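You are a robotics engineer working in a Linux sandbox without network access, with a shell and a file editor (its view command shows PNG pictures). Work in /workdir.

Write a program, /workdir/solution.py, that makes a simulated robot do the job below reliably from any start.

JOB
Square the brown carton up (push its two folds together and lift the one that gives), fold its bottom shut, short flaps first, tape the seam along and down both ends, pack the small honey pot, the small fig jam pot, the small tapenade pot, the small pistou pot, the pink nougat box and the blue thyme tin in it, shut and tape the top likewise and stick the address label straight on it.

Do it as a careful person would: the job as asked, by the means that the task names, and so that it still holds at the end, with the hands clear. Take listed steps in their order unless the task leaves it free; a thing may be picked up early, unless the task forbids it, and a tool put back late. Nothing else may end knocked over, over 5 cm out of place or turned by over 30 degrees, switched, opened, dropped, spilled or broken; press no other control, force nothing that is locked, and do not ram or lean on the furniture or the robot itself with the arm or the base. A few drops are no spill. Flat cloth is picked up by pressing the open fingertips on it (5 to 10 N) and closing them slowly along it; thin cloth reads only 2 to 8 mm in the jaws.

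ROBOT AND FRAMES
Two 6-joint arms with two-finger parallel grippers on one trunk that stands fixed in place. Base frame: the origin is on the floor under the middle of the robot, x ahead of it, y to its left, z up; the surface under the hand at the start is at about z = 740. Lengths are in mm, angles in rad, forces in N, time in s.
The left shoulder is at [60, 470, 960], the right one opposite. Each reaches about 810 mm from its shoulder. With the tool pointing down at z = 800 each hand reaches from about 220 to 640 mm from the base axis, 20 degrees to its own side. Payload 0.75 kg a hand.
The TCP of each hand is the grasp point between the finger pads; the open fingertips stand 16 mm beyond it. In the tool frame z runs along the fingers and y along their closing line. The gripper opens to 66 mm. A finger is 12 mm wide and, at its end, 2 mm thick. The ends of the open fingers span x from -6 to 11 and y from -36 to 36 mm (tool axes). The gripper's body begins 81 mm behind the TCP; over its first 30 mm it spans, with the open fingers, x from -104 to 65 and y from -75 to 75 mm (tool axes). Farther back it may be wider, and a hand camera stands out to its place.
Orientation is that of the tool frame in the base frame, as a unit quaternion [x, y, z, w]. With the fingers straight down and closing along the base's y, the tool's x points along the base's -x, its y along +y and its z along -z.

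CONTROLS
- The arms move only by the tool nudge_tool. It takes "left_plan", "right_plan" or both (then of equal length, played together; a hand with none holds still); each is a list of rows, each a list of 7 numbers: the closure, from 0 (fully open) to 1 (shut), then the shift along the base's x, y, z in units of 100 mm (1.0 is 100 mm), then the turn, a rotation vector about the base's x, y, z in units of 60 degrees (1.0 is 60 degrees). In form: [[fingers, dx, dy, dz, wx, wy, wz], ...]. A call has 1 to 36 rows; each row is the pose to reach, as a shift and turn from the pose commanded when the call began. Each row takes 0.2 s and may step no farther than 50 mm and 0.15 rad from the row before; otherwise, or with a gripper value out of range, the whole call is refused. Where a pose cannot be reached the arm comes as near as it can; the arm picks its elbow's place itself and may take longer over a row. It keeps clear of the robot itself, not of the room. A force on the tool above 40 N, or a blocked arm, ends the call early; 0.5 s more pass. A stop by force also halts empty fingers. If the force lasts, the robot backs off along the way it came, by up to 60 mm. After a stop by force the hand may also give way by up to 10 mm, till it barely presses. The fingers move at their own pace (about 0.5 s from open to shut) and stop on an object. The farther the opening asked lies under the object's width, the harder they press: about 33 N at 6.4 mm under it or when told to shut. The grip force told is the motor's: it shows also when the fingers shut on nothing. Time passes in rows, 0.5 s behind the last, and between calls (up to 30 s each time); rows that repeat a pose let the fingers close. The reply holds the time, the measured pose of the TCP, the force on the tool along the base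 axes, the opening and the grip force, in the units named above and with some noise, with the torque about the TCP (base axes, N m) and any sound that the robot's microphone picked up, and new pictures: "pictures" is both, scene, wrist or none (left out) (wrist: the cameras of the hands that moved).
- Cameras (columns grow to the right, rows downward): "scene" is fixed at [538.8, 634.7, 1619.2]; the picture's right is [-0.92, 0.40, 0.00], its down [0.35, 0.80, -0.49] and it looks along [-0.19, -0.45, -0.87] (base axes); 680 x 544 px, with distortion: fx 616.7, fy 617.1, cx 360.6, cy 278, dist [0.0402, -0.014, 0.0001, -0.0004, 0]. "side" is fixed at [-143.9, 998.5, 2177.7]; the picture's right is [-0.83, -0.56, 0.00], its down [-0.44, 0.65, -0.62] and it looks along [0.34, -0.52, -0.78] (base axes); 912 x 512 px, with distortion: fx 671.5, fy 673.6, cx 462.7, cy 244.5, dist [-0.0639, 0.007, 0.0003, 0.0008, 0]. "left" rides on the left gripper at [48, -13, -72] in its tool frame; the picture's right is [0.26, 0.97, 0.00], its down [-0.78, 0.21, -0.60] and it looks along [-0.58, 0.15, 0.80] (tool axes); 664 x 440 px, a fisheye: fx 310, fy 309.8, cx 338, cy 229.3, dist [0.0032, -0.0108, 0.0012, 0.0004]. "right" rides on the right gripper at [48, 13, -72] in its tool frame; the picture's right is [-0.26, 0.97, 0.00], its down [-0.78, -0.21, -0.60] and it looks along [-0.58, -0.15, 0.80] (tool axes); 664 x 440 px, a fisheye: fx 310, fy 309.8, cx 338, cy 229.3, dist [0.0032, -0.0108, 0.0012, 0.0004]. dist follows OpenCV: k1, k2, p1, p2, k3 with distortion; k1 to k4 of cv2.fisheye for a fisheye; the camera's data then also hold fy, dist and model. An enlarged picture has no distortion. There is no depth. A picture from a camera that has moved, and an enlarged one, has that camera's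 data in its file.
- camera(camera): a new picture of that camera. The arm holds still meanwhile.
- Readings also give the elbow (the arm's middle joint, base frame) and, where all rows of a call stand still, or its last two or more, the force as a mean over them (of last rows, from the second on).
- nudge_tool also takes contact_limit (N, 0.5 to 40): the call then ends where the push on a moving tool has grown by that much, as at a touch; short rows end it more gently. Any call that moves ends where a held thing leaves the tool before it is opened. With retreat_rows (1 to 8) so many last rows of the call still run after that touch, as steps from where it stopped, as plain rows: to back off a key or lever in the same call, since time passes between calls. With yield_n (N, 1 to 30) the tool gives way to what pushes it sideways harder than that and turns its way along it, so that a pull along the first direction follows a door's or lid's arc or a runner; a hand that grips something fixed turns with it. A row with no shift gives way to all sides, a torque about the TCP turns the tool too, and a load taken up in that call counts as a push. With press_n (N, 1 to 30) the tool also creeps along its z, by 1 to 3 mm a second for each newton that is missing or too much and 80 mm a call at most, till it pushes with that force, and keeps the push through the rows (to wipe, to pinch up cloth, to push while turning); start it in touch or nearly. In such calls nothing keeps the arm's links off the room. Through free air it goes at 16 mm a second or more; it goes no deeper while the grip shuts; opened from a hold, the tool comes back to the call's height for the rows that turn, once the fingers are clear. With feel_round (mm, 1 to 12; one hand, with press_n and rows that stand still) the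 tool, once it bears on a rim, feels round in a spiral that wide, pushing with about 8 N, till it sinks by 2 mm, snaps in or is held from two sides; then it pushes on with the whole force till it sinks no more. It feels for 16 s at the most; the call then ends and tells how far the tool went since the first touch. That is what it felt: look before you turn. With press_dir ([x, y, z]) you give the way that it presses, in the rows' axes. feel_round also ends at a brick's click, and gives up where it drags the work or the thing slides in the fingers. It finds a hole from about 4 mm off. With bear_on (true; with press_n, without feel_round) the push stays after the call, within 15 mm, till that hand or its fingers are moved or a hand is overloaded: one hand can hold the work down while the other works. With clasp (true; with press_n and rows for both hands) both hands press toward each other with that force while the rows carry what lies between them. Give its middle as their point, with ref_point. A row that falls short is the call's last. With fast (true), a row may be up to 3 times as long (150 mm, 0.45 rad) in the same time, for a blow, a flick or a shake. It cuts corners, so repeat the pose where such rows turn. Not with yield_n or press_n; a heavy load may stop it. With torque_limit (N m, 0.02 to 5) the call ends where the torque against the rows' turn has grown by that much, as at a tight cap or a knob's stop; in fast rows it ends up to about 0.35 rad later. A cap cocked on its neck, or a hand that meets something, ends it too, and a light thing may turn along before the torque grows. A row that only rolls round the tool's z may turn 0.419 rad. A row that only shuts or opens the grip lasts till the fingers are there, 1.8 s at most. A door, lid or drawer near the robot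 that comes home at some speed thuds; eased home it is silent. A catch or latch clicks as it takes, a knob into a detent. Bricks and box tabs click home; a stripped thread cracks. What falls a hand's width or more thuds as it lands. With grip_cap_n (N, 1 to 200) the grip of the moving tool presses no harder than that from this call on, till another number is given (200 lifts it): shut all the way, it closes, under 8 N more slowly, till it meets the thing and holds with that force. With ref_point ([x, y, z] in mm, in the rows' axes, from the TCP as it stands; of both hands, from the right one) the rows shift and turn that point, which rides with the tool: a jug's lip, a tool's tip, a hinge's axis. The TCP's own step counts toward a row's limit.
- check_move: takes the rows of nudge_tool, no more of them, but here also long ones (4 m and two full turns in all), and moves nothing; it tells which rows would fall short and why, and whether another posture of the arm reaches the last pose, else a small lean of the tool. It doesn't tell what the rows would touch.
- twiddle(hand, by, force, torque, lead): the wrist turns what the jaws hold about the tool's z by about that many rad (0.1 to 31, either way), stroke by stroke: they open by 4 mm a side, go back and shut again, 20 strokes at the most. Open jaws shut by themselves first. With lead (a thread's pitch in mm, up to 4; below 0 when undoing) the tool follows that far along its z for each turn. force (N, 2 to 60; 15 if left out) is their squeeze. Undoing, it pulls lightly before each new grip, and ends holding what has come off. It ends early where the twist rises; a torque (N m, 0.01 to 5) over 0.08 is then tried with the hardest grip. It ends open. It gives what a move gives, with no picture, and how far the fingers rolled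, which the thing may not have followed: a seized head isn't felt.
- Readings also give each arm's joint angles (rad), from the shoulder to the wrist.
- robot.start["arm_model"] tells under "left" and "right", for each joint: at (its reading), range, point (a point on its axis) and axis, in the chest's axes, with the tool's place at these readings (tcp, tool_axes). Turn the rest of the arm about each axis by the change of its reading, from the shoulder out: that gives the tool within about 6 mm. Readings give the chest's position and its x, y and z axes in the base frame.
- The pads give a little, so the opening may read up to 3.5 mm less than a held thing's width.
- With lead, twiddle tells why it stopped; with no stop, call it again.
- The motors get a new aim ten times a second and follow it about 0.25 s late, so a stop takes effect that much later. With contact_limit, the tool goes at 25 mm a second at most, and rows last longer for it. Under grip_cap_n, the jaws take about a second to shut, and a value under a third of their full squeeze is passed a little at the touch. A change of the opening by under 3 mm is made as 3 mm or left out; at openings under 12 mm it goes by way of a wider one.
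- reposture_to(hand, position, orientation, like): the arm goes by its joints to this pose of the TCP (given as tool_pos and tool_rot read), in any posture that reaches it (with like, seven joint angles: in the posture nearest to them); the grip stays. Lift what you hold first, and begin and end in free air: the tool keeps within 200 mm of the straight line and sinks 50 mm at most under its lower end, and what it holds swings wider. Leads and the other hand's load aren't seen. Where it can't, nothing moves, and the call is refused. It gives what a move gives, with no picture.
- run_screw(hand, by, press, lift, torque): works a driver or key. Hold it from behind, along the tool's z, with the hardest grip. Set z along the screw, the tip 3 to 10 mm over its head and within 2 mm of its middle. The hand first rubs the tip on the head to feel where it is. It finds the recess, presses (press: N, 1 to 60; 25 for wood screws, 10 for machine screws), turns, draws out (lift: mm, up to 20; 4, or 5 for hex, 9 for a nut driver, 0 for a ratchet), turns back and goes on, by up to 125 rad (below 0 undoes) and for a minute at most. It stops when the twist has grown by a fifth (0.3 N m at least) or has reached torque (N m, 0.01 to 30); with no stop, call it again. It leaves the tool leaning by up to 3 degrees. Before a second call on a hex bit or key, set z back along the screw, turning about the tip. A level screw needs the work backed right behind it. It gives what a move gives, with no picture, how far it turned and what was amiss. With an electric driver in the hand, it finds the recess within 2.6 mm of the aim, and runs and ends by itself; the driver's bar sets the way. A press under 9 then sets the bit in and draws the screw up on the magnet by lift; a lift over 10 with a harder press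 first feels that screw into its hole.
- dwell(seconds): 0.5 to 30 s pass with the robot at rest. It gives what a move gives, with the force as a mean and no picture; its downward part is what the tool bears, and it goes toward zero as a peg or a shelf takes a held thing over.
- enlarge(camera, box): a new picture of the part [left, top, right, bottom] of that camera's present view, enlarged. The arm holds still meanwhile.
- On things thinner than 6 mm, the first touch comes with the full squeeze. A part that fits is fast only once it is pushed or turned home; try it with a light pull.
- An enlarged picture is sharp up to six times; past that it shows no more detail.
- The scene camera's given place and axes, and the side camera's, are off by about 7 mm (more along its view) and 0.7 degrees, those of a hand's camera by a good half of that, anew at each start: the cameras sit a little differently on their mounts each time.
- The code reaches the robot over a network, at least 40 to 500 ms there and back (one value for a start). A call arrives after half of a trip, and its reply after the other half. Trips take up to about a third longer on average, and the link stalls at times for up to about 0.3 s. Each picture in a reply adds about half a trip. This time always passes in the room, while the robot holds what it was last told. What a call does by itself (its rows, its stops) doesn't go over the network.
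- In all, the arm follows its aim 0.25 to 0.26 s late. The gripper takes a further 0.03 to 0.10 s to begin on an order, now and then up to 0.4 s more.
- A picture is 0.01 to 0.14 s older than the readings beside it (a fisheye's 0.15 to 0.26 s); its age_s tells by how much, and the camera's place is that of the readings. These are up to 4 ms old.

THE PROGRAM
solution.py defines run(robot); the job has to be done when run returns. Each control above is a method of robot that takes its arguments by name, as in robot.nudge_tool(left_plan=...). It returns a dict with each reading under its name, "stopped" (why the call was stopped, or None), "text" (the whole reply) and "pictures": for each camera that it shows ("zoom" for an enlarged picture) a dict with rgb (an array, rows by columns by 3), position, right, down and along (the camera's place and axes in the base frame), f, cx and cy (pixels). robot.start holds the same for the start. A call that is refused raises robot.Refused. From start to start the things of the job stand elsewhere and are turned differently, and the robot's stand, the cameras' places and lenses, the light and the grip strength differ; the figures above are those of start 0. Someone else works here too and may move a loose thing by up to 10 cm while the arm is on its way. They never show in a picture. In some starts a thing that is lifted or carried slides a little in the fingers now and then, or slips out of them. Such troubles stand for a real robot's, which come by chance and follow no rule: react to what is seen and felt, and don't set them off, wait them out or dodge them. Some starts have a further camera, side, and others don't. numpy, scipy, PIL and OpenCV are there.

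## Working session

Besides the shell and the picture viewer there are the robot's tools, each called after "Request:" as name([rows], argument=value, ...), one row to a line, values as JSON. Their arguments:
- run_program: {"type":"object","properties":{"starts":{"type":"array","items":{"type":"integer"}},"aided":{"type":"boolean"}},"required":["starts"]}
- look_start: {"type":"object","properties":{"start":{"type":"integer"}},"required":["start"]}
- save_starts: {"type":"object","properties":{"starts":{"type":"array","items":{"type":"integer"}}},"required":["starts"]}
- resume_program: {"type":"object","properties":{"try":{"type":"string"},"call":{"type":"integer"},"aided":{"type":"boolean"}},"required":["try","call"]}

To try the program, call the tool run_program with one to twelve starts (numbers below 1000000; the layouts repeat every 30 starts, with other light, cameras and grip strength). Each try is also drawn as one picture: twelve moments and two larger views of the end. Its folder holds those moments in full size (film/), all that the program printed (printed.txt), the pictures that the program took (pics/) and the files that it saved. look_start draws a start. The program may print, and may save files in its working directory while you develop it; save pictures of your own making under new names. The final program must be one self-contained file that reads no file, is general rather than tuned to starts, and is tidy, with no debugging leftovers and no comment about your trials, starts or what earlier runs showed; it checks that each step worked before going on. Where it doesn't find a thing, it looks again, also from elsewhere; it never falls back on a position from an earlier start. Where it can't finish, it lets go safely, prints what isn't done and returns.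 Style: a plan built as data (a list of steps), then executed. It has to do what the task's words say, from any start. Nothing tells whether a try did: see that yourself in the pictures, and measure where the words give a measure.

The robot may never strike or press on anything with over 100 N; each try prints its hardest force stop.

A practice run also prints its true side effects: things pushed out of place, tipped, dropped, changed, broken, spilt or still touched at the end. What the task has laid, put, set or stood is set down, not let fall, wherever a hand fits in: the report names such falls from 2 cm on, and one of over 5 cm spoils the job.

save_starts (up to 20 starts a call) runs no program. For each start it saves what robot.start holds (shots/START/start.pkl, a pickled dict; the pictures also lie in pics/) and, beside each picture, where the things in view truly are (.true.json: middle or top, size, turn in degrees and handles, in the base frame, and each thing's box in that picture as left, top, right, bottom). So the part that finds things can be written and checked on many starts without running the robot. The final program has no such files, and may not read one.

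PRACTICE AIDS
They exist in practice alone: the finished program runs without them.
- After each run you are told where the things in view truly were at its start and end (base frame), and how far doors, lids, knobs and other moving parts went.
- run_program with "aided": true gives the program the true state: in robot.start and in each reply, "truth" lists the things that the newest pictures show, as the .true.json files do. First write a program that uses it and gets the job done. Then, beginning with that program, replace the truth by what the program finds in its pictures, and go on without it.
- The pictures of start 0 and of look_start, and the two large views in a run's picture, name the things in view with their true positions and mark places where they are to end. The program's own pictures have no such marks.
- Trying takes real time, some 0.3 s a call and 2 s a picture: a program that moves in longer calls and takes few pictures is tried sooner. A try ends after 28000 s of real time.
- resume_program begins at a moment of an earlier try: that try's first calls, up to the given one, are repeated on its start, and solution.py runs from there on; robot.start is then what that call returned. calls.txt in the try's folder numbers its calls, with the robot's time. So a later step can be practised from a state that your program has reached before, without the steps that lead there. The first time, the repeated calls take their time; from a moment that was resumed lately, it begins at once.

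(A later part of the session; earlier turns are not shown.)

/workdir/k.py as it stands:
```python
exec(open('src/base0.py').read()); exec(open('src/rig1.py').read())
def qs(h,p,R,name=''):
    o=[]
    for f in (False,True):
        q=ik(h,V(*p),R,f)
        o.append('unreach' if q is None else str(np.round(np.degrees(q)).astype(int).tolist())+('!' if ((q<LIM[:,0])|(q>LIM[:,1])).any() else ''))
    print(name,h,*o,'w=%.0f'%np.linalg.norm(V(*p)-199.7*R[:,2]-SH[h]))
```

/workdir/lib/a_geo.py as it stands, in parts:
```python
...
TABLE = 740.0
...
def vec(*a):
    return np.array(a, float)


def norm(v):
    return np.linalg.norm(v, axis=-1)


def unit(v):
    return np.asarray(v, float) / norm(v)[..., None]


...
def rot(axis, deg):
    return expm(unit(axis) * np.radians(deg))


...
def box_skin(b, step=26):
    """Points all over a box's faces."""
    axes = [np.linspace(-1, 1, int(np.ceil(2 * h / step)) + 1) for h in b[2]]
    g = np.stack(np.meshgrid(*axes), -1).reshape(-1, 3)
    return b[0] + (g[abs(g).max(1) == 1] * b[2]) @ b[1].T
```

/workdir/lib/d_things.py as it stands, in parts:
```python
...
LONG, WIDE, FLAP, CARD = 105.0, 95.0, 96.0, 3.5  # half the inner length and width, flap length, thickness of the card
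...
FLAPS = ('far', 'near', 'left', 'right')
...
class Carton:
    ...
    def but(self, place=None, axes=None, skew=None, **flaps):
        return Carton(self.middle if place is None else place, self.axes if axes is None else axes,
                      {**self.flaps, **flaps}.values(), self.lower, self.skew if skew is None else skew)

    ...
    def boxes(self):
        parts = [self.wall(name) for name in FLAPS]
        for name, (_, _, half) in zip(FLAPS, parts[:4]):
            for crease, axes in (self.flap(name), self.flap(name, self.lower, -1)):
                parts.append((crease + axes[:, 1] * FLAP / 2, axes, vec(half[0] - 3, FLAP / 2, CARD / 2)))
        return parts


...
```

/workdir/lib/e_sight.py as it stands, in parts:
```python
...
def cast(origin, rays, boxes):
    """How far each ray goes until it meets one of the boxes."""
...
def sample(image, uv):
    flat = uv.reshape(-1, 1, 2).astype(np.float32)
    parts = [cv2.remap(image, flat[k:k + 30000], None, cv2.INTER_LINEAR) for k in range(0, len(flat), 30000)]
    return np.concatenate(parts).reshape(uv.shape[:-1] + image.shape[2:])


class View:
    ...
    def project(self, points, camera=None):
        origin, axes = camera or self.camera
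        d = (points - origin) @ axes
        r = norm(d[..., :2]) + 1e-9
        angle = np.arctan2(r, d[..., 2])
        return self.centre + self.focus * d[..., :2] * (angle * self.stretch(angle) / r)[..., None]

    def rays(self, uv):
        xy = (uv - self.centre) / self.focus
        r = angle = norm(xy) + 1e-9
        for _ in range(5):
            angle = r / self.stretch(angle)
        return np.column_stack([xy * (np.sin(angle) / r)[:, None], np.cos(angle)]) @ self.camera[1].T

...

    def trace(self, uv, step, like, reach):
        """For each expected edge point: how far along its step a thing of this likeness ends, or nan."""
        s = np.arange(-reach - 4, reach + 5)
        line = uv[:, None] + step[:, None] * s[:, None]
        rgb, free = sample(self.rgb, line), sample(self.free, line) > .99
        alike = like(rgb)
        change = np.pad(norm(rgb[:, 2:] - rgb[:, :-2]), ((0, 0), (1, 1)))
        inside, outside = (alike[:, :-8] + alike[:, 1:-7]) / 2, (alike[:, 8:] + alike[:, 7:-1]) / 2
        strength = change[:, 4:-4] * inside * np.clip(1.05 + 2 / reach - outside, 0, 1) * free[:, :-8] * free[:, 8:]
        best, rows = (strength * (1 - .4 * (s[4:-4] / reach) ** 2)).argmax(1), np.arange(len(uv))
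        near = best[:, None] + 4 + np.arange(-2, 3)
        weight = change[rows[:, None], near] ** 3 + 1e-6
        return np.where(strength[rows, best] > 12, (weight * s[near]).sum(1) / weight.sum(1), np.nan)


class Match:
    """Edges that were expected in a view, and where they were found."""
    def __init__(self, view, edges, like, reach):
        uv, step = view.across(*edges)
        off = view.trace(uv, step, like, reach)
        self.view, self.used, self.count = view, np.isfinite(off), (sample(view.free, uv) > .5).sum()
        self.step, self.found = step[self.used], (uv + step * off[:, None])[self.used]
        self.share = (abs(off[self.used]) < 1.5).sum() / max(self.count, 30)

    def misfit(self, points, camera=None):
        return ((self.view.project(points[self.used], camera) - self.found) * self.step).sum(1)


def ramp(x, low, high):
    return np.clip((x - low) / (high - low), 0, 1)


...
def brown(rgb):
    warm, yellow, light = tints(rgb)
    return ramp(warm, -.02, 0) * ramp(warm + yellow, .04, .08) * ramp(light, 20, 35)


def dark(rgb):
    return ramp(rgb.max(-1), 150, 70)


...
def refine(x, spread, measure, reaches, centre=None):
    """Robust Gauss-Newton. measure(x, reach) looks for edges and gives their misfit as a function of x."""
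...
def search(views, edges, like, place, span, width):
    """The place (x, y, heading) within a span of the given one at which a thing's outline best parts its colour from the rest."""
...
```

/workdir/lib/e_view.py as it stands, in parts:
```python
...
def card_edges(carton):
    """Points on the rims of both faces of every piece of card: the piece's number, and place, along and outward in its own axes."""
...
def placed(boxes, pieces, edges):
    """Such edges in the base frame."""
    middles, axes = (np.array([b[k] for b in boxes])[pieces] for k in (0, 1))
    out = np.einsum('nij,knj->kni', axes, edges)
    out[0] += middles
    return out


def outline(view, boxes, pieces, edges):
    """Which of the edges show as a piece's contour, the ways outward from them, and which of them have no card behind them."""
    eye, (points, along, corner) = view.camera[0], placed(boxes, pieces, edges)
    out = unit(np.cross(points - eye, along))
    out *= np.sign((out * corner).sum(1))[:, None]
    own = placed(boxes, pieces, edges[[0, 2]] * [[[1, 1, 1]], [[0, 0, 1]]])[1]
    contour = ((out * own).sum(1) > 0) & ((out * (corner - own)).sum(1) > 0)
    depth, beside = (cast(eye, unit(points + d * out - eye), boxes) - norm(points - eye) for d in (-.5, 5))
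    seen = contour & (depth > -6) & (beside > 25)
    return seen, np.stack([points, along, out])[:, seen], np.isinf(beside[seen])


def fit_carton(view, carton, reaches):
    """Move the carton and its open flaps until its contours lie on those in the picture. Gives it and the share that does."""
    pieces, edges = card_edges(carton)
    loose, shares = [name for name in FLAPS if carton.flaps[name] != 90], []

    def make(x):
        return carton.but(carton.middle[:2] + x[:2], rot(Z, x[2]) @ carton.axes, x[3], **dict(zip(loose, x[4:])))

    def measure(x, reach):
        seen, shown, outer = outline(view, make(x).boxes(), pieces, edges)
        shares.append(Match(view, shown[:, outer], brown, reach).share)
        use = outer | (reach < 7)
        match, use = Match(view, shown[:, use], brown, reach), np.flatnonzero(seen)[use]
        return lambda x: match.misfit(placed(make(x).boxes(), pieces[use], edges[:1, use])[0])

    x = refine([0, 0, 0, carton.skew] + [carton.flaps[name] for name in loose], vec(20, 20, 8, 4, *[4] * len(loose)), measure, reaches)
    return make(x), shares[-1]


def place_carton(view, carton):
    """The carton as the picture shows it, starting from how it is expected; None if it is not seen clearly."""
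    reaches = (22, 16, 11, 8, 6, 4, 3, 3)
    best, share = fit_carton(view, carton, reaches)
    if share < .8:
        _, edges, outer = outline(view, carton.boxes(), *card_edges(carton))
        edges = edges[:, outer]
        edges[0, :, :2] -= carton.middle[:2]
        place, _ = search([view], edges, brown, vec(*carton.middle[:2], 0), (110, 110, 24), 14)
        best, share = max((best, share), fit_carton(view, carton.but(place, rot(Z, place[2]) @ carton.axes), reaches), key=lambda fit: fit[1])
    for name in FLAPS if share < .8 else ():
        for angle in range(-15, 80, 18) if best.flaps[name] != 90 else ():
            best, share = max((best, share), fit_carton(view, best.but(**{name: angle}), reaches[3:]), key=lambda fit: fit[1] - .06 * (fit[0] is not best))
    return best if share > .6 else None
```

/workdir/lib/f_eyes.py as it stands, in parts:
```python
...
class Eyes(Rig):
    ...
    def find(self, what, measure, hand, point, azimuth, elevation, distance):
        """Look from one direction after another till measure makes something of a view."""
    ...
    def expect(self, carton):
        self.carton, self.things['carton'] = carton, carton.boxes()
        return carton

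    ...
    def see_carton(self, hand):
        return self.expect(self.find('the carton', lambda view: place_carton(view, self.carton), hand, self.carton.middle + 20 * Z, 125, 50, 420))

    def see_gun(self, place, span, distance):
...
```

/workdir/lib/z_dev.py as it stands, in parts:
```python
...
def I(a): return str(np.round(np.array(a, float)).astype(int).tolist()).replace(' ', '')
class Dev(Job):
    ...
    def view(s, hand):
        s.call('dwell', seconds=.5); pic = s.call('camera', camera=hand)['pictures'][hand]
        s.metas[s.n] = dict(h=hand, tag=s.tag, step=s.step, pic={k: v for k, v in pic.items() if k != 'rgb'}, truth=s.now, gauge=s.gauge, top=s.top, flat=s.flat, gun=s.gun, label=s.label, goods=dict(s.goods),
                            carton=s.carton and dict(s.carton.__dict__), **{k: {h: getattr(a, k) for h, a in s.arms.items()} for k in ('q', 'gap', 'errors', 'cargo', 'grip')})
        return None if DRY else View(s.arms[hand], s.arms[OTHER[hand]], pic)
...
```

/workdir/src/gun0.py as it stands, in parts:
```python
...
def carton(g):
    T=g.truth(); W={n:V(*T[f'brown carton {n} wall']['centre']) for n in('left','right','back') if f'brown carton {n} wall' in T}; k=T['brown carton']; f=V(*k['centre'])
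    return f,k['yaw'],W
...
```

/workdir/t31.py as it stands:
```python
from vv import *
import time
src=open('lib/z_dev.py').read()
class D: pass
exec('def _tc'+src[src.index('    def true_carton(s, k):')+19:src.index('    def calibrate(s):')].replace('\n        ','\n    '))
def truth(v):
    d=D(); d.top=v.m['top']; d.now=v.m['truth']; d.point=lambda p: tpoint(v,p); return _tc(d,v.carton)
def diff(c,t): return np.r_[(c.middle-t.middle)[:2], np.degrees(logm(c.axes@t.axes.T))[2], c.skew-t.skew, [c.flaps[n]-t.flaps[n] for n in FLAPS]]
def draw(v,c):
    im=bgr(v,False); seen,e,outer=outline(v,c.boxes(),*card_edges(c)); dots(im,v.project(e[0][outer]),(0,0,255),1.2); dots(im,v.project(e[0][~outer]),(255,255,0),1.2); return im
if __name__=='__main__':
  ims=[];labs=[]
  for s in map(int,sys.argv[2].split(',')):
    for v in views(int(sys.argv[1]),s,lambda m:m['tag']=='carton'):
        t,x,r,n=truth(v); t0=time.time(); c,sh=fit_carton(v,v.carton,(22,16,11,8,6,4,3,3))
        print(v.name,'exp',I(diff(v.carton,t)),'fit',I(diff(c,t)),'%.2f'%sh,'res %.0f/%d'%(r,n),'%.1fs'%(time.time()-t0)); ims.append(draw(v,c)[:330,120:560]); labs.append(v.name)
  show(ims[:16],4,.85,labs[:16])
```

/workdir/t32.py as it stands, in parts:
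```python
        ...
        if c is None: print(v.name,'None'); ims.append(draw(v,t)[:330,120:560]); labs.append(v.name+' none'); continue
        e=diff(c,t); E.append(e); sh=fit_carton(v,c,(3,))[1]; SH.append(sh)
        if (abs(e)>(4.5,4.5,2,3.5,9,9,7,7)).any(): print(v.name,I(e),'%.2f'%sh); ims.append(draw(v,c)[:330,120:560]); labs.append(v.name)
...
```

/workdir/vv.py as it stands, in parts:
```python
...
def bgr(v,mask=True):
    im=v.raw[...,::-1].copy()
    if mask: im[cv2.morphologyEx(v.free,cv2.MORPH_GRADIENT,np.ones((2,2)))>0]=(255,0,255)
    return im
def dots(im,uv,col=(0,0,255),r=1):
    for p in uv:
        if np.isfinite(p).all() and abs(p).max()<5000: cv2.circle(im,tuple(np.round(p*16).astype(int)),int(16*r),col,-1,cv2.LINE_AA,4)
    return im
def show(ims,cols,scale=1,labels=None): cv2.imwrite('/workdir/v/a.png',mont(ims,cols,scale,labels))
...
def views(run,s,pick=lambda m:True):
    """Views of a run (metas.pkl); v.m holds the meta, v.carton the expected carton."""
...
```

View /workdir/v/a.png

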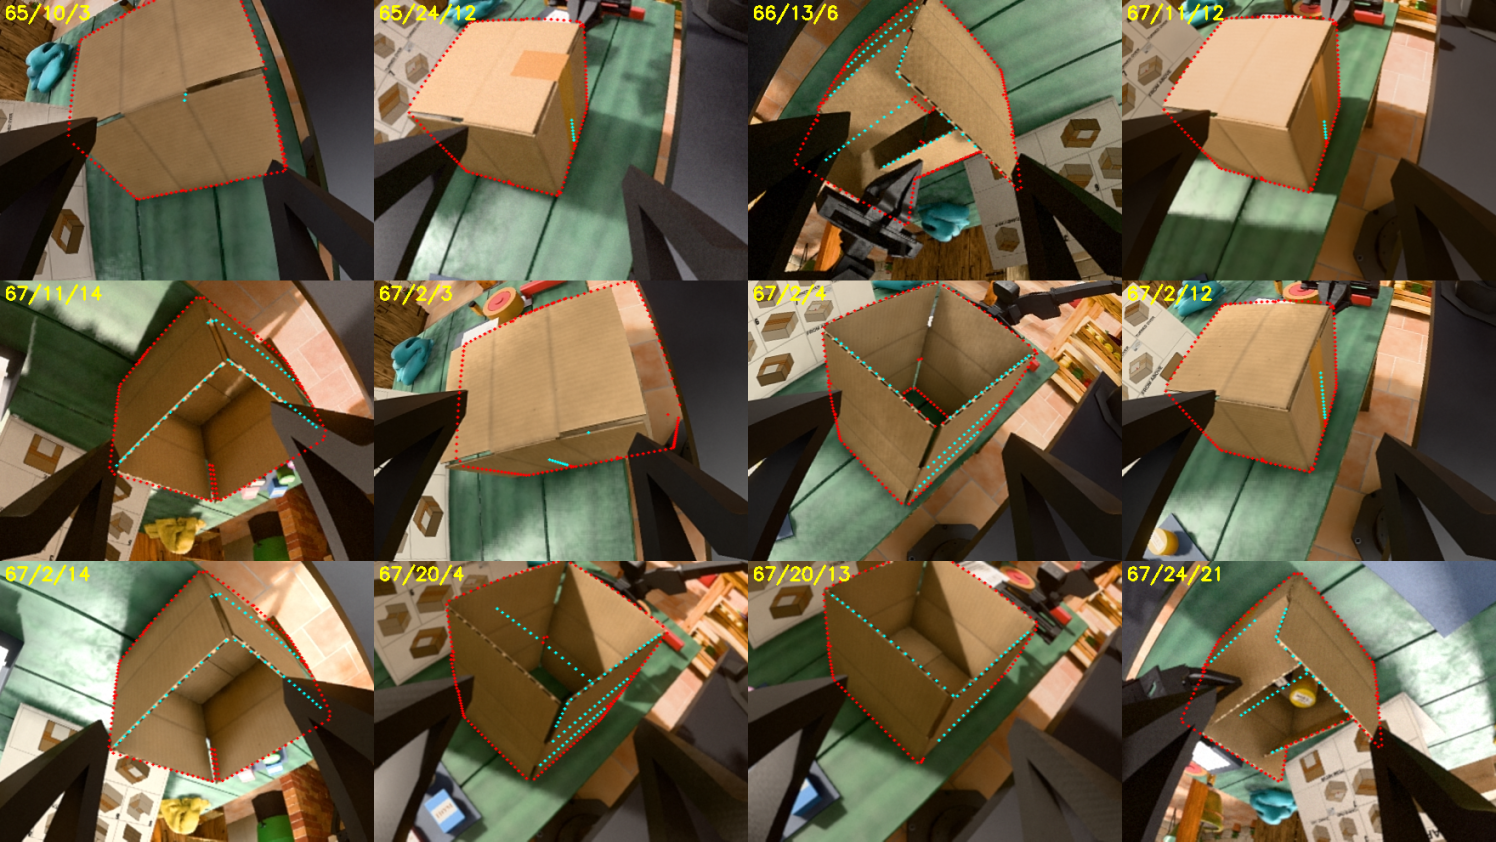

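```bash
cd /workdir && cat > t33.py <<'P'
from t31 import *
import collections
S=collections.defaultdict(list); H=[]
for d in sorted(glob.glob('runs/06[567]_start*')):
    run,s=int(d[5:8]),int(d.split('start')[1]); hh=[]
    for v in views(run,s,lambda m:m['tag']=='carton'):
        t,x,r,n=truth(v)
        if r>6 or n<3: continue
        S[v.m['step']].append([t.skew,*t.flaps.values(),*diff(t,v.carton)[:3]])
for k in sorted(S): a=np.array(S[k]); print(k,len(a),I(a.min(0)),I(a.max(0)))
P
python3 t33.py
```

```text
3 16 [-5,0,0,0,0,-4,-43,-1] [25,0,0,0,0,2,6,0]
4 14 [-3,0,0,0,0,-3,-2,-2] [0,0,0,1,0,0,1,0]
5 14 [-2,65,64,-1,-1,-3,0,0] [0,67,66,1,0,0,2,1]
6 14 [1,65,63,-1,-1,-8,-4,0] [2,67,66,0,0,-1,0,1]
7 14 [1,90,90,87,90,-17,9,-1] [2,90,90,88,90,-2,15,1]
9 8 [1,90,90,90,90,0,-5,0] [2,90,90,90,90,0,-3,0]
12 14 [0,0,0,0,0,-1,0,1] [0,0,0,0,1,5,2,3]
13 14 [-2,0,0,0,0,5,-1,-1] [-1,0,0,0,1,9,2,1]
14 14 [-2,1,0,0,0,-1,1,-1] [-1,1,0,1,1,3,4,1]
21 6 [-2,36,31,0,0,0,-2,-3] [-1,58,56,1,1,4,0,0]
22 5 [-2,56,55,-7,0,-7,1,-6] [-1,58,56,1,1,4,4,0]
23 4 [-2,90,90,88,90,0,-4,0] [-1,90,90,88,90,2,-3,0]
25 3 [-2,90,90,90,90,0,0,0] [-1,90,90,90,90,0,0,0]
```

```bash
cd /workdir && python3 - <<'P'
p='lib/e_view.py'; s=open(p).read()
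s=s[:s.index("def fit_carton")]+'''def fit_carton(view, carton, reaches):
    """Move the carton and its open flaps until its contours lie on those in the picture. Gives it and the share that does."""
    pieces, edges = card_edges(carton)
    loose, shares = [name for name in FLAPS if carton.flaps[name] != 90], []
    slack = 4 if carton.lower == 0 and carton.axes[2, 2] < .5 else SLACK

    def make(x):
        return carton.but(carton.middle[:2] + x[:2], rot(Z, x[2]) @ carton.axes, x[3], **dict(zip(loose, x[4:])))

    def measure(x, reach):
        seen, shown, outer = outline(view, make(x).boxes(), pieces, edges)
        shares.append(Match(view, shown[:, outer], brown, reach).share)
        use = outer | (reach < 9)
        match, use = Match(view, shown[:, use], brown, reach), np.flatnonzero(seen)[use]
        return lambda x: match.misfit(placed(make(x).boxes(), pieces[use], edges[:1, use])[0])

    x = vec(0, 0, 0, carton.skew, *[carton.flaps[name] for name in loose])
    x = refine(x, vec(20, 20, 8, slack, *[FSP] * len(loose)), measure, reaches, x * [1, 1, 1, slack > 1, *[1] * len(loose)])
    return make(x), shares[-1]


def flap_angle(view, carton, name):
    """A flap's angle: the given one, unless its contour is missing there and clear at another."""
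    pieces, edges = card_edges(carton)
    own = (pieces == 4 + 2 * FLAPS.index(name)) & (edges[0, :, 1] > -FLAP / 2)

    def fit(angle):
        match = Match(view, outline(view, carton.but(**{name: angle}).boxes(), pieces[own], edges[:, own])[1], brown, 3)
        return match.hits / max(match.count, 8), match.count, angle

    share, count, angle = fit(carton.flaps[name])
    if angle == 90 or count < 8 or share > .3:
        return angle
    return max([(.7, 0, angle)] + [fit(a) for a in np.arange(-20, 85, 2.5)])[2]


def place_carton(view, carton):
    """The carton as the picture shows it, starting from how it is expected; None if it is not seen clearly."""
    reaches = (22, 16, 11, 8, 6, 4, 3, 3)
    best, share = fit_carton(view, carton, reaches)
    if share < .7:
        _, edges, outer = outline(view, carton.boxes(), *card_edges(carton))
        edges = edges[:, outer]
        edges[0, :, :2] -= carton.middle[:2]
        place, _ = search([view], edges, brown, vec(*carton.middle[:2], 0), (110, 110, 24), 14)
        other, other_share = fit_carton(view, carton.but(place, rot(Z, place[2]) @ carton.axes), reaches)
        best = other if other_share > share + .1 else best
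    best, share = fit_carton(view, best.but(**{name: flap_angle(view, best, name) for name in FLAPS}), reaches[3:])
    return best if share > .66 else None
SLACK,FSP=.5,2
'''
open(p,'w').write(s)
p='lib/e_sight.py'; s=open(p).read()
s=s.replace("""        self.share = (abs(off[self.used]) < 1.5).sum() / max(self.count, 30)
""","""        self.hits = (abs(off[self.used]) < 1.5).sum()
        self.share = self.hits / max(self.count, 30)
""")
s=s.replace("""    flat = uv.reshape(-1, 1, 2).astype(np.float32)
    parts = [cv2.remap(image, flat[k:k + 30000], None, cv2.INTER_LINEAR) for k in range(0, len(flat), 30000)]
    return np.concatenate(parts).reshape(uv.shape[:-1] + image.shape[2:])""","""    flat = np.vstack([uv.reshape(-1, 2), [0, 0]]).astype(np.float32)[:, None]
    parts = [cv2.remap(image, flat[k:k + 30000], None, cv2.INTER_LINEAR) for k in range(0, len(flat), 30000)]
    return np.concatenate(parts)[:-1].reshape(uv.shape[:-1] + image.shape[2:])""")
open(p,'w').write(s)
P
export OMP_NUM_THREADS=1; (python3 t32.py near 65,66,67 > /tmp/n.txt &  python3 t32.py none 65,66,67; wait; cat /tmp/n.txt; python3 t32.py far 67 > /tmp/n.txt &  python3 t32.py flap 67; wait; cat /tmp/n.txt)
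```

```text
65/24/7 None
66/12/7 None
66/12/12 [0,-5,0,0,0,0,1,0] 0.78
66/13/7 None
66/13/12 [0,-5,0,0,0,0,1,0] 0.80
66/16/7 None
66/16/12 [-1,-5,0,0,0,1,1,0] 0.79
66/6/7 None
67/1/12 [-1,-6,0,0,0,1,1,-1] 0.77
67/1/13 [-5,-2,1,2,0,3,1,1] 0.81
67/11/7 None
67/11/12 [-1,-6,0,0,0,0,1,-1] 0.83
67/11/14 None
67/2/3 [0,4,0,0,0,0,7,0] 0.91
67/2/4 [-5,3,1,1,0,1,2,1] 0.85
67/2/7 None
67/20/7 None
67/20/12 [0,-5,1,0,0,1,2,-1] 0.80
67/20/13 [-8,0,2,2,-1,3,1,0] 0.68
67/24/7 None
67/26/7 None
67/26/12 [0,-5,0,0,0,1,1,-1] 0.81
67/7/7 None
67/7/12 [1,-5,0,0,0,1,1,-1] 0.85
128 mean [-0.6 -0.6  0.2  0.3 -0.   0.4  0.4 -0.1] rms [1.5 1.8 0.6 1.1 1.  1.  1.1 0.7] share [66.  73.5 80.4 84.6] 52s
65/24/7 None
66/12/7 None
66/12/12 [0,-5,0,0,0,0,1,0] 0.78
66/13/7 None
66/13/12 [0,-5,0,0,0,0,1,0] 0.80
66/16/4 None
66/16/7 None
66/16/12 [-1,-5,0,0,0,1,1,0] 0.79
66/6/7 None
67/1/12 [-1,-6,0,0,0,1,1,-1] 0.78
67/1/13 [-5,-2,1,2,0,3,1,1] 0.82
67/11/7 None
67/11/12 [-1,-6,0,0,0,0,1,-1] 0.83
67/11/14 None
67/2/4 [-5,3,1,1,0,1,2,1] 0.85
67/2/7 None
67/20/7 None
67/20/12 [0,-5,1,0,0,1,2,-1] 0.79
67/20/13 [-8,0,2,1,-1,3,1,0] 0.68
67/24/7 None
67/26/7 None
67/26/12 [0,-5,0,0,0,1,1,-1] 0.81
67/7/12 [1,-5,0,0,0,1,1,-1] 0.85
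128 mean [-0.5 -0.6  0.2  0.3 -0.   0.4  0.4 -0.1] rms [1.5 1.8 0.7 1.1 1.  1.  0.9 0.7] share [67.3 73.8 80.8 84.6] 52s
67/1/3 [-3,0,1,0,0,0,0,20] 0.72
67/1/4 None
67/1/12 [-1,-6,0,0,0,1,1,28] 0.77
67/1/13 [-6,-1,2,2,0,4,38,0] 0.76
67/1/14 [1,-1,1,1,2,16,-1,-1] 0.86
67/11/3 [-1,0,0,0,0,-1,0,10] 0.86
67/11/5 [-1,0,1,0,-30,0,0,1] 0.78
67/11/6 [1,0,-1,-1,-1,-14,0,-1] 0.73
67/11/7 None
67/11/12 [-1,-6,0,0,31,0,1,-1] 0.83
67/11/14 None
67/14/3 [0,-1,0,0,0,40,0,0] 0.91
67/14/4 [-1,1,1,1,1,32,1,0] 0.85
67/14/5 [-2,0,1,1,1,0,30,-1] 0.70
67/14/6 [0,2,-2,-2,-2,0,20,0] 0.72
67/14/12 [-1,-2,1,0,-1,1,28,-1] 0.83
67/14/13 [-1,-1,0,1,2,28,0,1] 0.70
67/14/14 [-1,0,0,1,0,37,1,-1] 0.85
67/2/3 [0,4,0,0,0,0,23,0] 0.91
67/2/4 [-8,3,1,1,0,2,4,-1] 0.83
67/2/5 [-2,4,1,0,1,-20,1,0] 0.80
67/2/7 None
67/2/12 None
67/20/6 [0,-1,0,-1,-1,0,17,0] 0.78
67/20/7 None
67/20/12 [0,-5,1,0,0,20,2,1] 0.72
67/20/13 [-8,0,2,1,-1,3,1,0] 0.68
67/24/3 None
67/24/5 [0,1,0,2,-17,-1,0,1] 0.85
67/24/6 [0,0,-1,-2,-2,-11,0,1] 0.93
67/24/7 None
67/24/13 [-6,-3,0,1,-1,28,1,-1] 0.74
67/24/14 [0,-1,0,1,30,1,0,-1] 0.81
67/24/21 [2,-1,0,1,2,-31,-1,-1] 0.88
67/26/3 [0,-1,0,0,0,0,27,0] 0.97
67/26/7 None
67/26/12 [0,-5,0,0,0,33,0,1] 0.71
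67/26/13 [-3,0,2,2,0,2,38,0] 0.84
67/26/21 [0,-2,0,1,-55,4,-1,0] 0.77
67/26/22 [0,-2,1,1,-1,0,14,-1] 0.81
67/7/3 [-2,-1,0,0,1,0,0,12] 0.90
67/7/7 None
67/7/12 [0,-5,0,0,0,21,1,0] 0.66
67/7/21 [0,-1,1,1,-1,12,0,0] 0.97
78 mean [-0.6 -0.7  0.3  0.3 -0.6  2.6  3.3  0.9] rms [ 1.9  1.8  0.7  1.1  8.9 10.8  8.8  4.3] share [66.1 70.9 78.7 84.1] 40s
67/1/12 [-1,-6,0,0,0,1,1,-1] 0.78
67/1/13 [-5,-2,1,2,-1,3,1,1] 0.81
67/11/7 None
67/11/12 [-1,-6,0,0,0,0,1,-1] 0.83
67/2/4 [-5,3,1,1,0,1,2,1] 0.85
67/2/7 None
67/20/7 None
67/20/12 [0,-5,1,0,0,1,2,-1] 0.79
67/20/13 [-7,0,1,1,0,3,1,0] 0.71
67/24/7 None
67/26/3 None
67/26/12 [0,-5,0,0,0,1,1,-1] 0.81
67/26/23 [0,33,1,2,0,0,2,0] 0.77
67/7/12 [1,-5,0,0,0,1,1,-1] 0.85
83 mean [-0.4 -0.3  0.2  0.2  0.   0.5  0.4 -0.1] rms [1.6 4.1 0.6 1.1 1.  1.  0.9 0.7] share [67.3 72.8 80.7 85.4] 41s
```

```bash
cd /workdir && cat > t34.py <<'P'
from t31 import *
ims=[];labs=[]
for a in sys.argv[1:]:
    run,s,step=map(int,a.split('/'))
    for v in views(run,s,lambda m:m['tag']=='carton' and m['step']==step)[:1]:
        t=truth(v)[0]; k=v.carton; k=k.but(**{f:90 for f in FLAPS if abs(k.flaps[f]-90)<4}); c,sh=fit_carton(v,k,(22,16,11,8,6,4,3,3))
        im=bgr(v); e,outer=outline(v,c.boxes(),*card_edges(c))[1:]; e=e[:,outer]; m=Match(v,e,brown,3); uv=v.project(e[0]); dots(im,uv,(0,0,255),1); dots(im,m.found[abs(m.misfit(e[0]))<1.5],(0,255,0),1)
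        ims.append(im[:300,130:560]); labs.append(a+' %.2f'%sh+I(diff(c,t)[:4]))
show(ims,3,1.15,labs)
P
python3 t34.py 67/7/7 67/11/7 67/20/7 67/11/12 67/20/13 67/11/14
```

```text
(no output)
```

View /workdir/v/a.png

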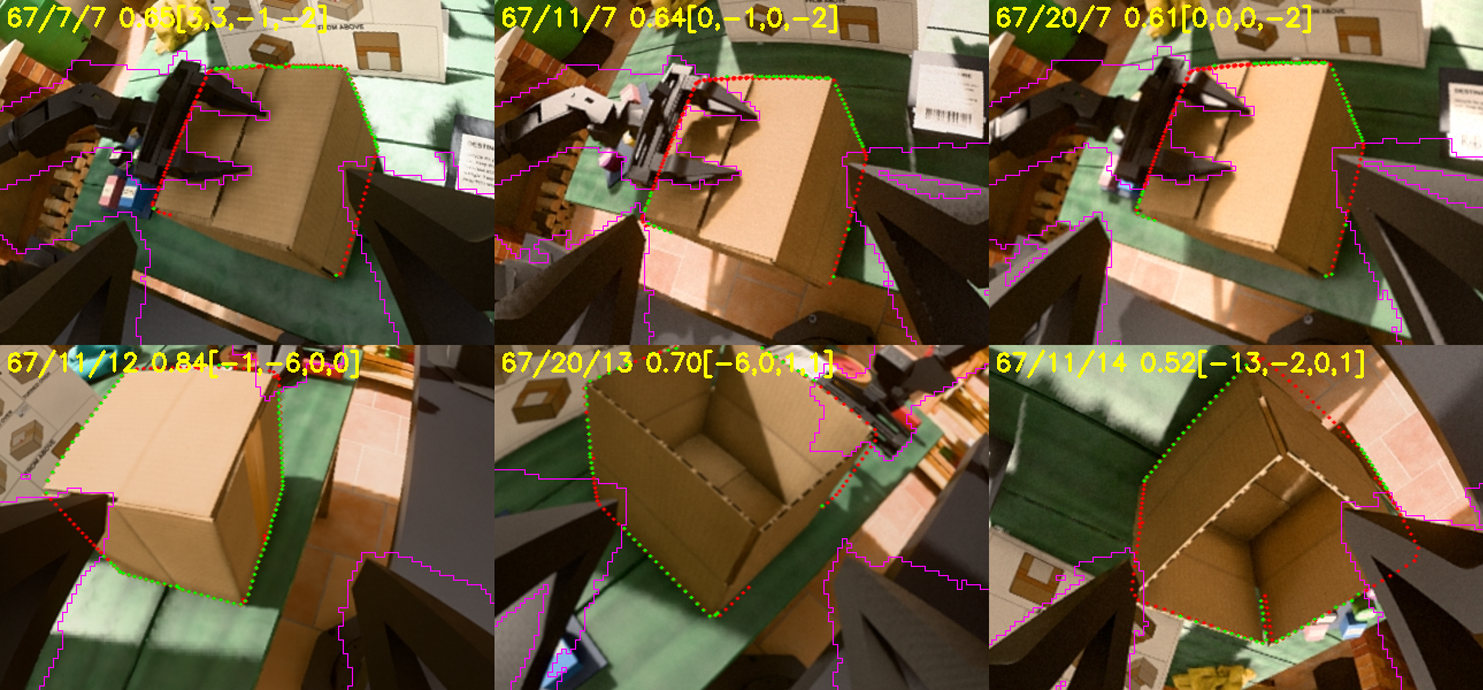

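```bash
cd /workdir && python3 - <<'P'
p='lib/e_view.py'; s=open(p).read()
s=s.replace("""    depth, beside = (cast(eye, unit(points + d * out - eye), boxes) - norm(points - eye) for d in (-.5, 5))
    seen = contour & (depth > -6) & (beside > 25)
    return seen, np.stack([points, along, out])[:, seen], np.isinf(beside[seen])
""","""    behind = np.min([cast(eye, unit(points + d * out - eye), boxes) for d in (1, 5)], 0) - norm(points - eye)
    seen = contour & (behind > 25)
    return seen, np.stack([points, along, out])[:, seen], np.isinf(behind[seen])
""")
open(p,'w').write(s)
P
cat > t35.py <<'P'
from t31 import *
def hue(rgb):
    r,g,b=np.moveaxis(rgb,-1,0); return np.degrees(np.arctan2(1.732*(g-b),2*r-g-b))
ims=[];labs=[]
for a in '67/11/14 67/2/3 67/2/14 67/20/13 67/7/4 67/24/21 67/14/13 67/26/5 67/1/13 66/13/12 66/16/4 65/10/3'.split():
    run,s,step=map(int,a.split('/'))
    for v in views(run,s,lambda m:m['tag']=='carton' and m['step']==step)[:1]:
        t=truth(v)[0]; uv=np.stack(np.meshgrid(np.arange(0,664,4.),np.arange(0,440,4.)),-1).reshape(-1,2); ins=np.isfinite(cast(v.camera[0],v.rays(uv),t.boxes()))&(sample(v.free,uv)>.9)
        c=sample(v.rgb,uv[ins]); h=hue(c); h0=np.median(h); sat=1-c.min(1)/c.max(1); print(a,'hue',I(np.percentile(h,[2,10,50,90,98])),'sat',I(100*np.percentile(sat,[2,10,50,90,98])))
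        d=hue(v.rgb)-h0; im=cv2.applyColorMap(np.uint8(np.clip(d*6+128,0,255)),cv2.COLORMAP_JET); im=np.uint8(im*brown(v.rgb)[...,None]); ims.append(im[:300,130:560]); labs.append(a)
show(ims,4,.8,labs)
P
python3 t35.py
```

```text
67/11/14 hue [30,31,33,36,38] sat [44,73,80,94,99]
67/2/3 hue [32,33,33,36,37] sat [35,43,46,60,63]
67/2/14 hue [32,33,35,36,41] sat [37,48,55,80,98]
67/20/13 hue [32,33,35,39,41] sat [46,48,77,84,93]
67/7/4 hue [32,32,34,36,42] sat [50,64,72,82,93]
67/24/21 hue [30,32,34,37,45] sat [33,47,54,79,94]
67/14/13 hue [30,30,31,33,36] sat [53,63,73,82,90]
67/26/5 hue [27,30,31,34,40] sat [38,45,51,57,96]
67/1/13 hue [38,40,41,44,54] sat [36,51,67,88,96]
66/13/12 hue [31,32,34,37,43] sat [38,42,45,74,94]
66/16/4 hue [35,35,36,38,44] sat [36,43,53,79,94]
65/10/3 hue [30,31,32,34,35] sat [40,43,46,54,56]
```

View /workdir/v/a.png

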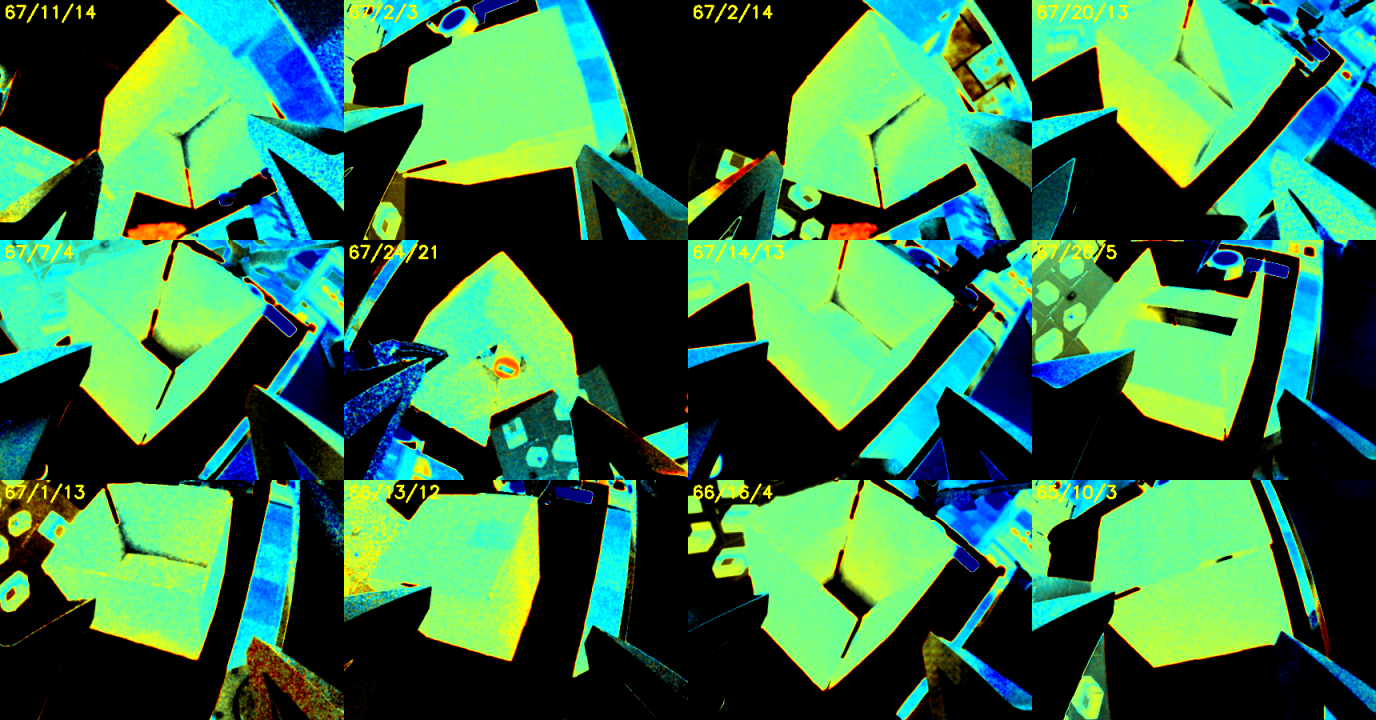

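```bash
cd /workdir && python3 - <<'P'
p='lib/e_sight.py'; s=open(p).read()
s=s.replace('''def dark(rgb):''','''def hsv(rgb):
    """Hue in degrees from red, saturation, and value."""
    r, g, b = np.moveaxis(rgb, -1, 0)
    return np.degrees(np.arctan2(1.732 * (g - b), 2 * r - g - b)), 1 - (rgb.min(-1) + 2) / (rgb.max(-1) + 2), rgb.max(-1)


def dark(rgb):''')
s=s.replace("(sample(view.free, uv) > .5).sum()","(sample(view.free, uv - 5 * step) * sample(view.free, uv + 5 * step) > .9).sum()")
open(p,'w').write(s)
p='lib/e_view.py'; s=open(p).read()
s=s.replace('''def fit_carton(view, carton, reaches):''','''def card_colour(view, boxes):
    """A likeness for card in this picture's light, taken from where the boxes are expected."""
    uv = view.project(np.vstack([box_skin((middle, axes, .8 * half)) for middle, axes, half in boxes]))
    rgb = sample(view.rgb, uv)
    hue, saturation, _ = hsv(np.vstack([rgb[brown(rgb) * sample(view.free, uv) > .9], [190, 150, 100]]))
    usual, palest = np.median(hue), np.percentile(saturation, 20)

    def like(rgb):
        hue, saturation, value = hsv(rgb)
        return ramp(hue - usual, -7, -3.5) * ramp(hue - usual, 26, 14) * ramp(saturation / palest, .5, .75) * ramp(value, 15, 30)

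    return like


def fit_carton(view, carton, like, reaches):''')
s=s.replace("brown, reach)","like, reach)").replace("def flap_angle(view, carton, name)","def flap_angle(view, carton, like, name)").replace("[1], brown, 3)","[1], like, 3)")
s=s.replace("reaches = (22, 16, 11, 8, 6, 4, 3, 3)","reaches, like = (22, 16, 11, 8, 6, 4, 3, 3), card_colour(view, carton.boxes())").replace("carton, reaches)\n    if","carton, like, reaches)\n    if").replace("edges, brown, vec","edges, like, vec").replace("carton.axes), reaches)","carton.axes), like, reaches)").replace("flap_angle(view, best, name) for name in FLAPS}), reaches","flap_angle(view, best, like, name) for name in FLAPS}), like, reaches")
open(p,'w').write(s)
P
sed -i 's/fit_carton(v,c,(3,))/fit_carton(v,c,card_colour(v,c.boxes()),(3,))/; s/^        if mode==.flap.:/        if mode=="up":\n            if v.m["step"] not in (4,13,14): continue\n            k=k.but(**{rng.choice(FLAPS[:2]):62})\n&/' t32.py; sed -i 's/fit_carton(v,k,(22/fit_carton(v,k,card_colour(v,k.boxes()),(22/; s/Match(v,e,brown,3)/Match(v,e,card_colour(v,k.boxes()),3)/' t34.py
export OMP_NUM_THREADS=1; (python3 t32.py near 65,66,67 > /tmp/n.txt &  python3 t32.py none 65,66,67; wait; cat /tmp/n.txt; python3 t32.py far 67 > /tmp/n.txt &  python3 t32.py up 67; wait; cat /tmp/n.txt)
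```

```text
65/24/7 [0,3,-2,-2,0,0,3,0] 0.86
66/12/12 [0,-5,0,0,0,1,1,0] 0.82
66/13/12 [0,-5,0,0,0,0,1,0] 0.83
66/16/12 [-1,-5,0,0,0,1,1,0] 0.77
67/1/12 [-1,-5,0,0,0,1,2,0] 0.78
67/11/12 [-1,-6,1,0,0,0,1,-1] 0.84
67/11/13 None
67/2/3 [0,4,0,0,0,-1,10,0] 0.96
67/2/4 [-6,3,1,1,0,1,2,1] 0.96
67/20/12 [0,-5,1,0,0,1,2,0] 0.71
67/24/7 [0,3,-2,-2,0,0,3,0] 0.81
67/26/12 [0,-5,0,0,0,1,1,0] 0.76
67/7/7 [2,3,-2,-2,0,0,3,0] 0.85
67/7/12 [1,-5,0,0,0,1,2,-1] 0.84
139 mean [-0.3 -0.5 -0.   0.1  0.1  0.2  0.5 -0. ] rms [1.  1.8 0.8 1.1 1.  1.1 1.4 0.8] share [71.2 78.4 86.8 91.2] 48s
65/24/7 [0,3,-2,-2,0,0,3,0] 0.86
65/24/12 [0,-6,0,0,0,0,1,0] 0.74
66/12/12 [0,-5,0,0,0,1,1,0] 0.82
66/13/12 [0,-5,0,0,0,0,1,0] 0.83
66/16/12 [-1,-5,0,0,0,1,1,0] 0.77
66/6/7 [0,4,-2,-2,0,0,3,0] 0.79
67/1/12 [-1,-5,0,0,0,1,1,0] 0.77
67/11/12 [-1,-6,0,0,0,0,1,-1] 0.84
67/11/13 None
67/2/4 [-6,3,1,1,0,1,2,1] 0.96
67/20/12 [0,-5,1,0,0,1,2,0] 0.73
67/24/7 [0,3,-2,-2,0,0,3,0] 0.81
67/26/12 [0,-5,0,0,0,1,1,0] 0.76
67/7/7 [2,3,-2,-2,0,0,3,0] 0.85
67/7/12 [1,-5,0,0,0,1,2,0] 0.83
139 mean [-0.3 -0.5 -0.   0.1  0.1  0.2  0.4 -0. ] rms [1.1 1.9 0.8 1.1 1.  1.2 1.1 0.8] share [73.3 77.4 86.4 91.1] 47s
67/1/13 [-3,-2,0,2,1,62,1,1] 0.90
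67/11/13 None
67/11/14 [-1,-1,1,1,62,-1,1,-3] 0.76
67/14/13 [0,-1,0,1,64,0,0,1] 0.78
67/2/4 [-6,3,1,1,0,62,2,0] 0.86
67/2/13 [-2,0,0,2,3,62,-1,2] 0.94
67/20/13 [-3,-1,0,1,2,62,0,1] 0.71
67/20/14 [-4,-1,0,1,-1,62,0,-2] 0.79
67/24/4 [-1,-1,0,2,1,62,0,0] 0.82
67/24/13 [-4,-3,-1,1,1,62,1,-1] 0.78
67/26/13 [-2,-1,0,2,1,62,0,0] 0.86
67/7/13 [-1,0,0,2,2,62,1,0] 0.83
23 mean [-1.5 -0.5  0.2  1.2  6.1 24.6  0.3 -0.2] rms [ 1.5  1.1  0.3  0.5 17.5 30.   0.6  1.2] share [71.1 76.  82.4 90.2] 16s
67/1/12 [-1,-6,0,0,0,1,1,0] 0.79
67/11/12 [-1,-6,0,0,0,0,0,-1] 0.87
67/11/13 None
67/2/3 [0,4,0,0,0,-1,10,0] 0.96
67/2/4 [-6,3,1,1,0,1,2,1] 0.95
67/20/12 [0,-5,1,0,0,1,2,0] 0.71
67/24/7 [0,3,-2,-2,0,0,3,0] 0.81
67/26/12 [0,-5,0,0,0,1,1,0] 0.77
67/26/23 [-1,33,0,2,0,0,2,0] 0.79
67/7/7 [2,3,-2,-2,0,0,3,0] 0.85
67/7/12 [1,-5,0,0,0,1,2,0] 0.83
87 mean [-0.2 -0.3  0.1  0.1  0.1  0.4  0.5 -0. ] rms [1.1 4.  0.8 1.1 1.  1.  1.5 0.8] share [71.2 78.4 87.1 91.3] 40s
```

```bash
cd /workdir && cat > t36.py <<'P'
from t31 import *
# own-contour share over angle
for a in '67/1/13/near 67/11/14/far 67/2/4/near 67/20/14/near 67/7/5/near 67/7/5/far 67/7/21/near 67/7/21/far 67/24/21/near 67/26/6/near 67/26/6/far 67/26/6/left 67/26/6/right'.split():
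    run,s,step,name=a.split('/')
    for v in views(int(run),int(s),lambda m:m['tag']=='carton' and m['step']==int(step))[:1]:
        t=truth(v)[0]; c=place_carton(v,v.carton); like=card_colour(v,c.boxes()); pieces,edges=card_edges(c); own=(pieces==4+2*FLAPS.index(name))&(edges[0,:,1]>-FLAP/2); o=[]
        for ang in range(-10,80,5):
            m=Match(v,outline(v,c.but(**{name:ang}).boxes(),pieces[own],edges[:,own])[1],like,3); o.append('%d/%d'%(m.hits,m.count))
        print(a,round(t.flaps[name]),*o)
P
python3 t36.py; for k in 1 3; do sed "s/^rng=/import t31; t31.place_carton.__globals__['SLACK']=$k; rng=/" t32.py > t32_$k.py; python3 t32_$k.py none 65,66,67 | grep -v '/12 ' > /tmp/n$k.txt & done; wait; cat /tmp/n1.txt /tmp/n3.txt
```

```text
67/1/13/near 0 3/31 5/33 21/19 3/17 2/14 1/13 1/13 1/13 0/14 1/16 0/15 0/15 0/14 0/13 0/13 0/12 0/12 0/12
67/11/14/far 1 1/24 2/24 9/16 2/17 0/16 0/16 0/16 0/16 1/16 0/15 0/15 2/15 1/15 3/15 1/14 2/15 1/14 0/14
67/2/4/near 0 5/19 7/17 4/6 3/7 0/5 0/6 0/6 0/6 0/8 0/11 0/11 0/13 2/17 1/17 1/16 1/16 1/16 1/16
67/20/14/near 0 3/18 3/14 7/9 0/5 0/6 0/8 0/10 0/11 0/13 0/13 0/15 0/15 0/14 0/14 1/14 0/13 0/13 0/12
67/7/5/near 65 1/16 3/15 1/11 1/12 2/12 1/13 0/12 0/14 0/14 1/15 0/16 0/16 1/17 2/17 1/16 11/16 1/16 2/16
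67/7/5/far 65 0/18 0/14 0/10 0/12 0/13 0/15 0/17 0/17 0/17 3/17 12/16 12/16 6/16 8/16 15/16 16/16 2/15 0/15
67/7/21/near 55 5/15 0/15 0/6 0/6 0/6 0/6 0/7 0/9 0/11 0/12 0/14 0/14 4/14 14/14 14/14 14/14 12/13 6/13
67/7/21/far 57 10/28 0/27 1/18 1/18 1/17 1/16 0/16 1/16 0/15 1/15 1/15 2/15 2/15 14/15 3/14 1/14 3/13 0/13
67/24/21/near 31 0/17 0/16 0/6 0/6 0/6 1/7 1/7 0/12 12/14 0/15 0/16 0/15 0/15 0/15 0/14 0/14 0/13 0/13
67/26/6/near 66 3/21 1/18 1/9 1/8 2/8 2/10 2/11 1/11 1/11 1/13 1/13 0/14 9/14 13/14 14/14 13/13 9/13 0/12
67/26/6/far 66 0/26 0/26 0/18 0/18 0/17 0/17 0/17 2/17 0/16 0/16 0/16 1/16 2/16 1/15 2/15 12/15 2/14 1/14
67/26/6/left 0 1/28 5/29 23/30 3/33 1/34 1/37 2/37 1/37 1/37 1/37 0/36 1/36 0/36 1/35 0/33 1/28 1/24 2/18
67/26/6/right 0 4/23 7/23 24/24 6/25 3/25 2/25 2/25 1/25 1/25 1/26 3/26 5/24 0/26 1/28 0/29 2/27 0/21 2/17
67/11/13 None
67/2/3 [0,4,0,0,0,-1,10,0] 0.96
67/2/4 [-6,3,1,1,0,1,2,1] 0.95
67/2/13 None
138 mean [-0.1 -0.8  0.1  0.   0.1  0.2  0.5  0. ] rms [1.  1.5 0.4 0.5 1.  1.1 1.4 0.9] share [72.6 82.1 90.3 95.7] 46s
66/6/13 [-14,0,0,8,-1,0,0,1] 0.71
66/6/14 [-7,-1,0,-4,-2,0,-1,-2] 0.73
67/11/13 None
67/11/14 [-6,-1,0,-3,-2,0,1,-3] 0.75
67/2/3 [0,4,0,0,0,-1,10,0] 0.96
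67/2/4 [-6,3,1,1,0,1,2,1] 0.97
67/2/13 [-9,1,0,7,0,1,-1,2] 0.72
67/2/14 [-6,0,0,-3,-3,1,0,-2] 0.76
139 mean [-0.4 -0.9  0.2 -0.1  0.   0.3  0.4  0. ] rms [1.9 1.4 0.4 1.2 1.  1.1 1.5 0.9] share [71.  84.5 93.1 96.7] 43s
```

```bash
cd /workdir && python3 - <<'P'
p='lib/e_view.py'; s=open(p).read()
s=s.replace("else SLACK","else 1").replace("[FSP]","[2]").replace("SLACK,FSP=.5,2\n","")
s=s.replace("""        return match.hits / max(match.count, 8), match.count, angle

    share, count, angle = fit(carton.flaps[name])
    if angle == 90 or count < 8 or share > .3:
        return angle
    return max([(.7, 0, angle)] + [fit(a) for a in np.arange(-20, 85, 2.5)])[2]
""","""        return match.hits / max(match.count, 8), angle

    share, angle = fit(carton.flaps[name])
    if angle == 90 or share > .25:
        return angle
    return max([(.6, angle)] + [fit(a) for a in np.arange(-20, 85, 1.5)])[1]
""")
open(p,'w').write(s)
p='lib/f_eyes.py'; s=open(p).read()
s=s.replace("""        return self.expect(self.find('the carton', lambda view: place_carton(view, self.carton), hand, self.carton.middle + 20 * Z, 125, 50, 420))
""","""        point = vec(*self.carton.middle[:2], (TABLE + max(b[0][2] for b in self.carton.boxes()) + 55) / 2)
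        return self.expect(self.find('the carton', lambda view: place_carton(view, self.carton), hand, point, 125, 50, 420))
""")
open(p,'w').write(s)
P
export OMP_NUM_THREADS=1; (python3 t32.py up 65,66,67 > /tmp/n.txt &  python3 t32.py none 65,66,67 | grep -v '/12 '; wait; cat /tmp/n.txt); python3 t34.py 67/11/13 67/2/13 67/2/3 67/2/4 67/11/12 67/26/23
```

```text
67/11/13 None
67/2/4 [-6,3,1,1,0,1,2,1] 0.95
67/2/13 None
137 mean [-0.2 -0.8  0.1  0.   0.1  0.2  0.4  0. ] rms [1.  1.5 0.4 0.5 1.  1.2 1.2 0.9] share [72.6 83.  90.7 95.7] 58s
65/10/13 [0,-1,0,0,2,62,0,0] 1.01
66/6/13 [-3,0,0,1,2,62,-1,2] 0.81
67/11/13 None
67/2/4 [-6,3,1,1,0,1,2,1] 0.95
67/24/13 [-1,-3,-1,0,62,0,0,-1] 0.82
41 mean [-0.7 -0.4  0.1  0.5  2.5  3.   0.3 -0.2] rms [ 1.3  1.   0.3  0.4  9.5 13.4  0.7  1.2] share [81.1 85.  94.8 97.6] 31s
```

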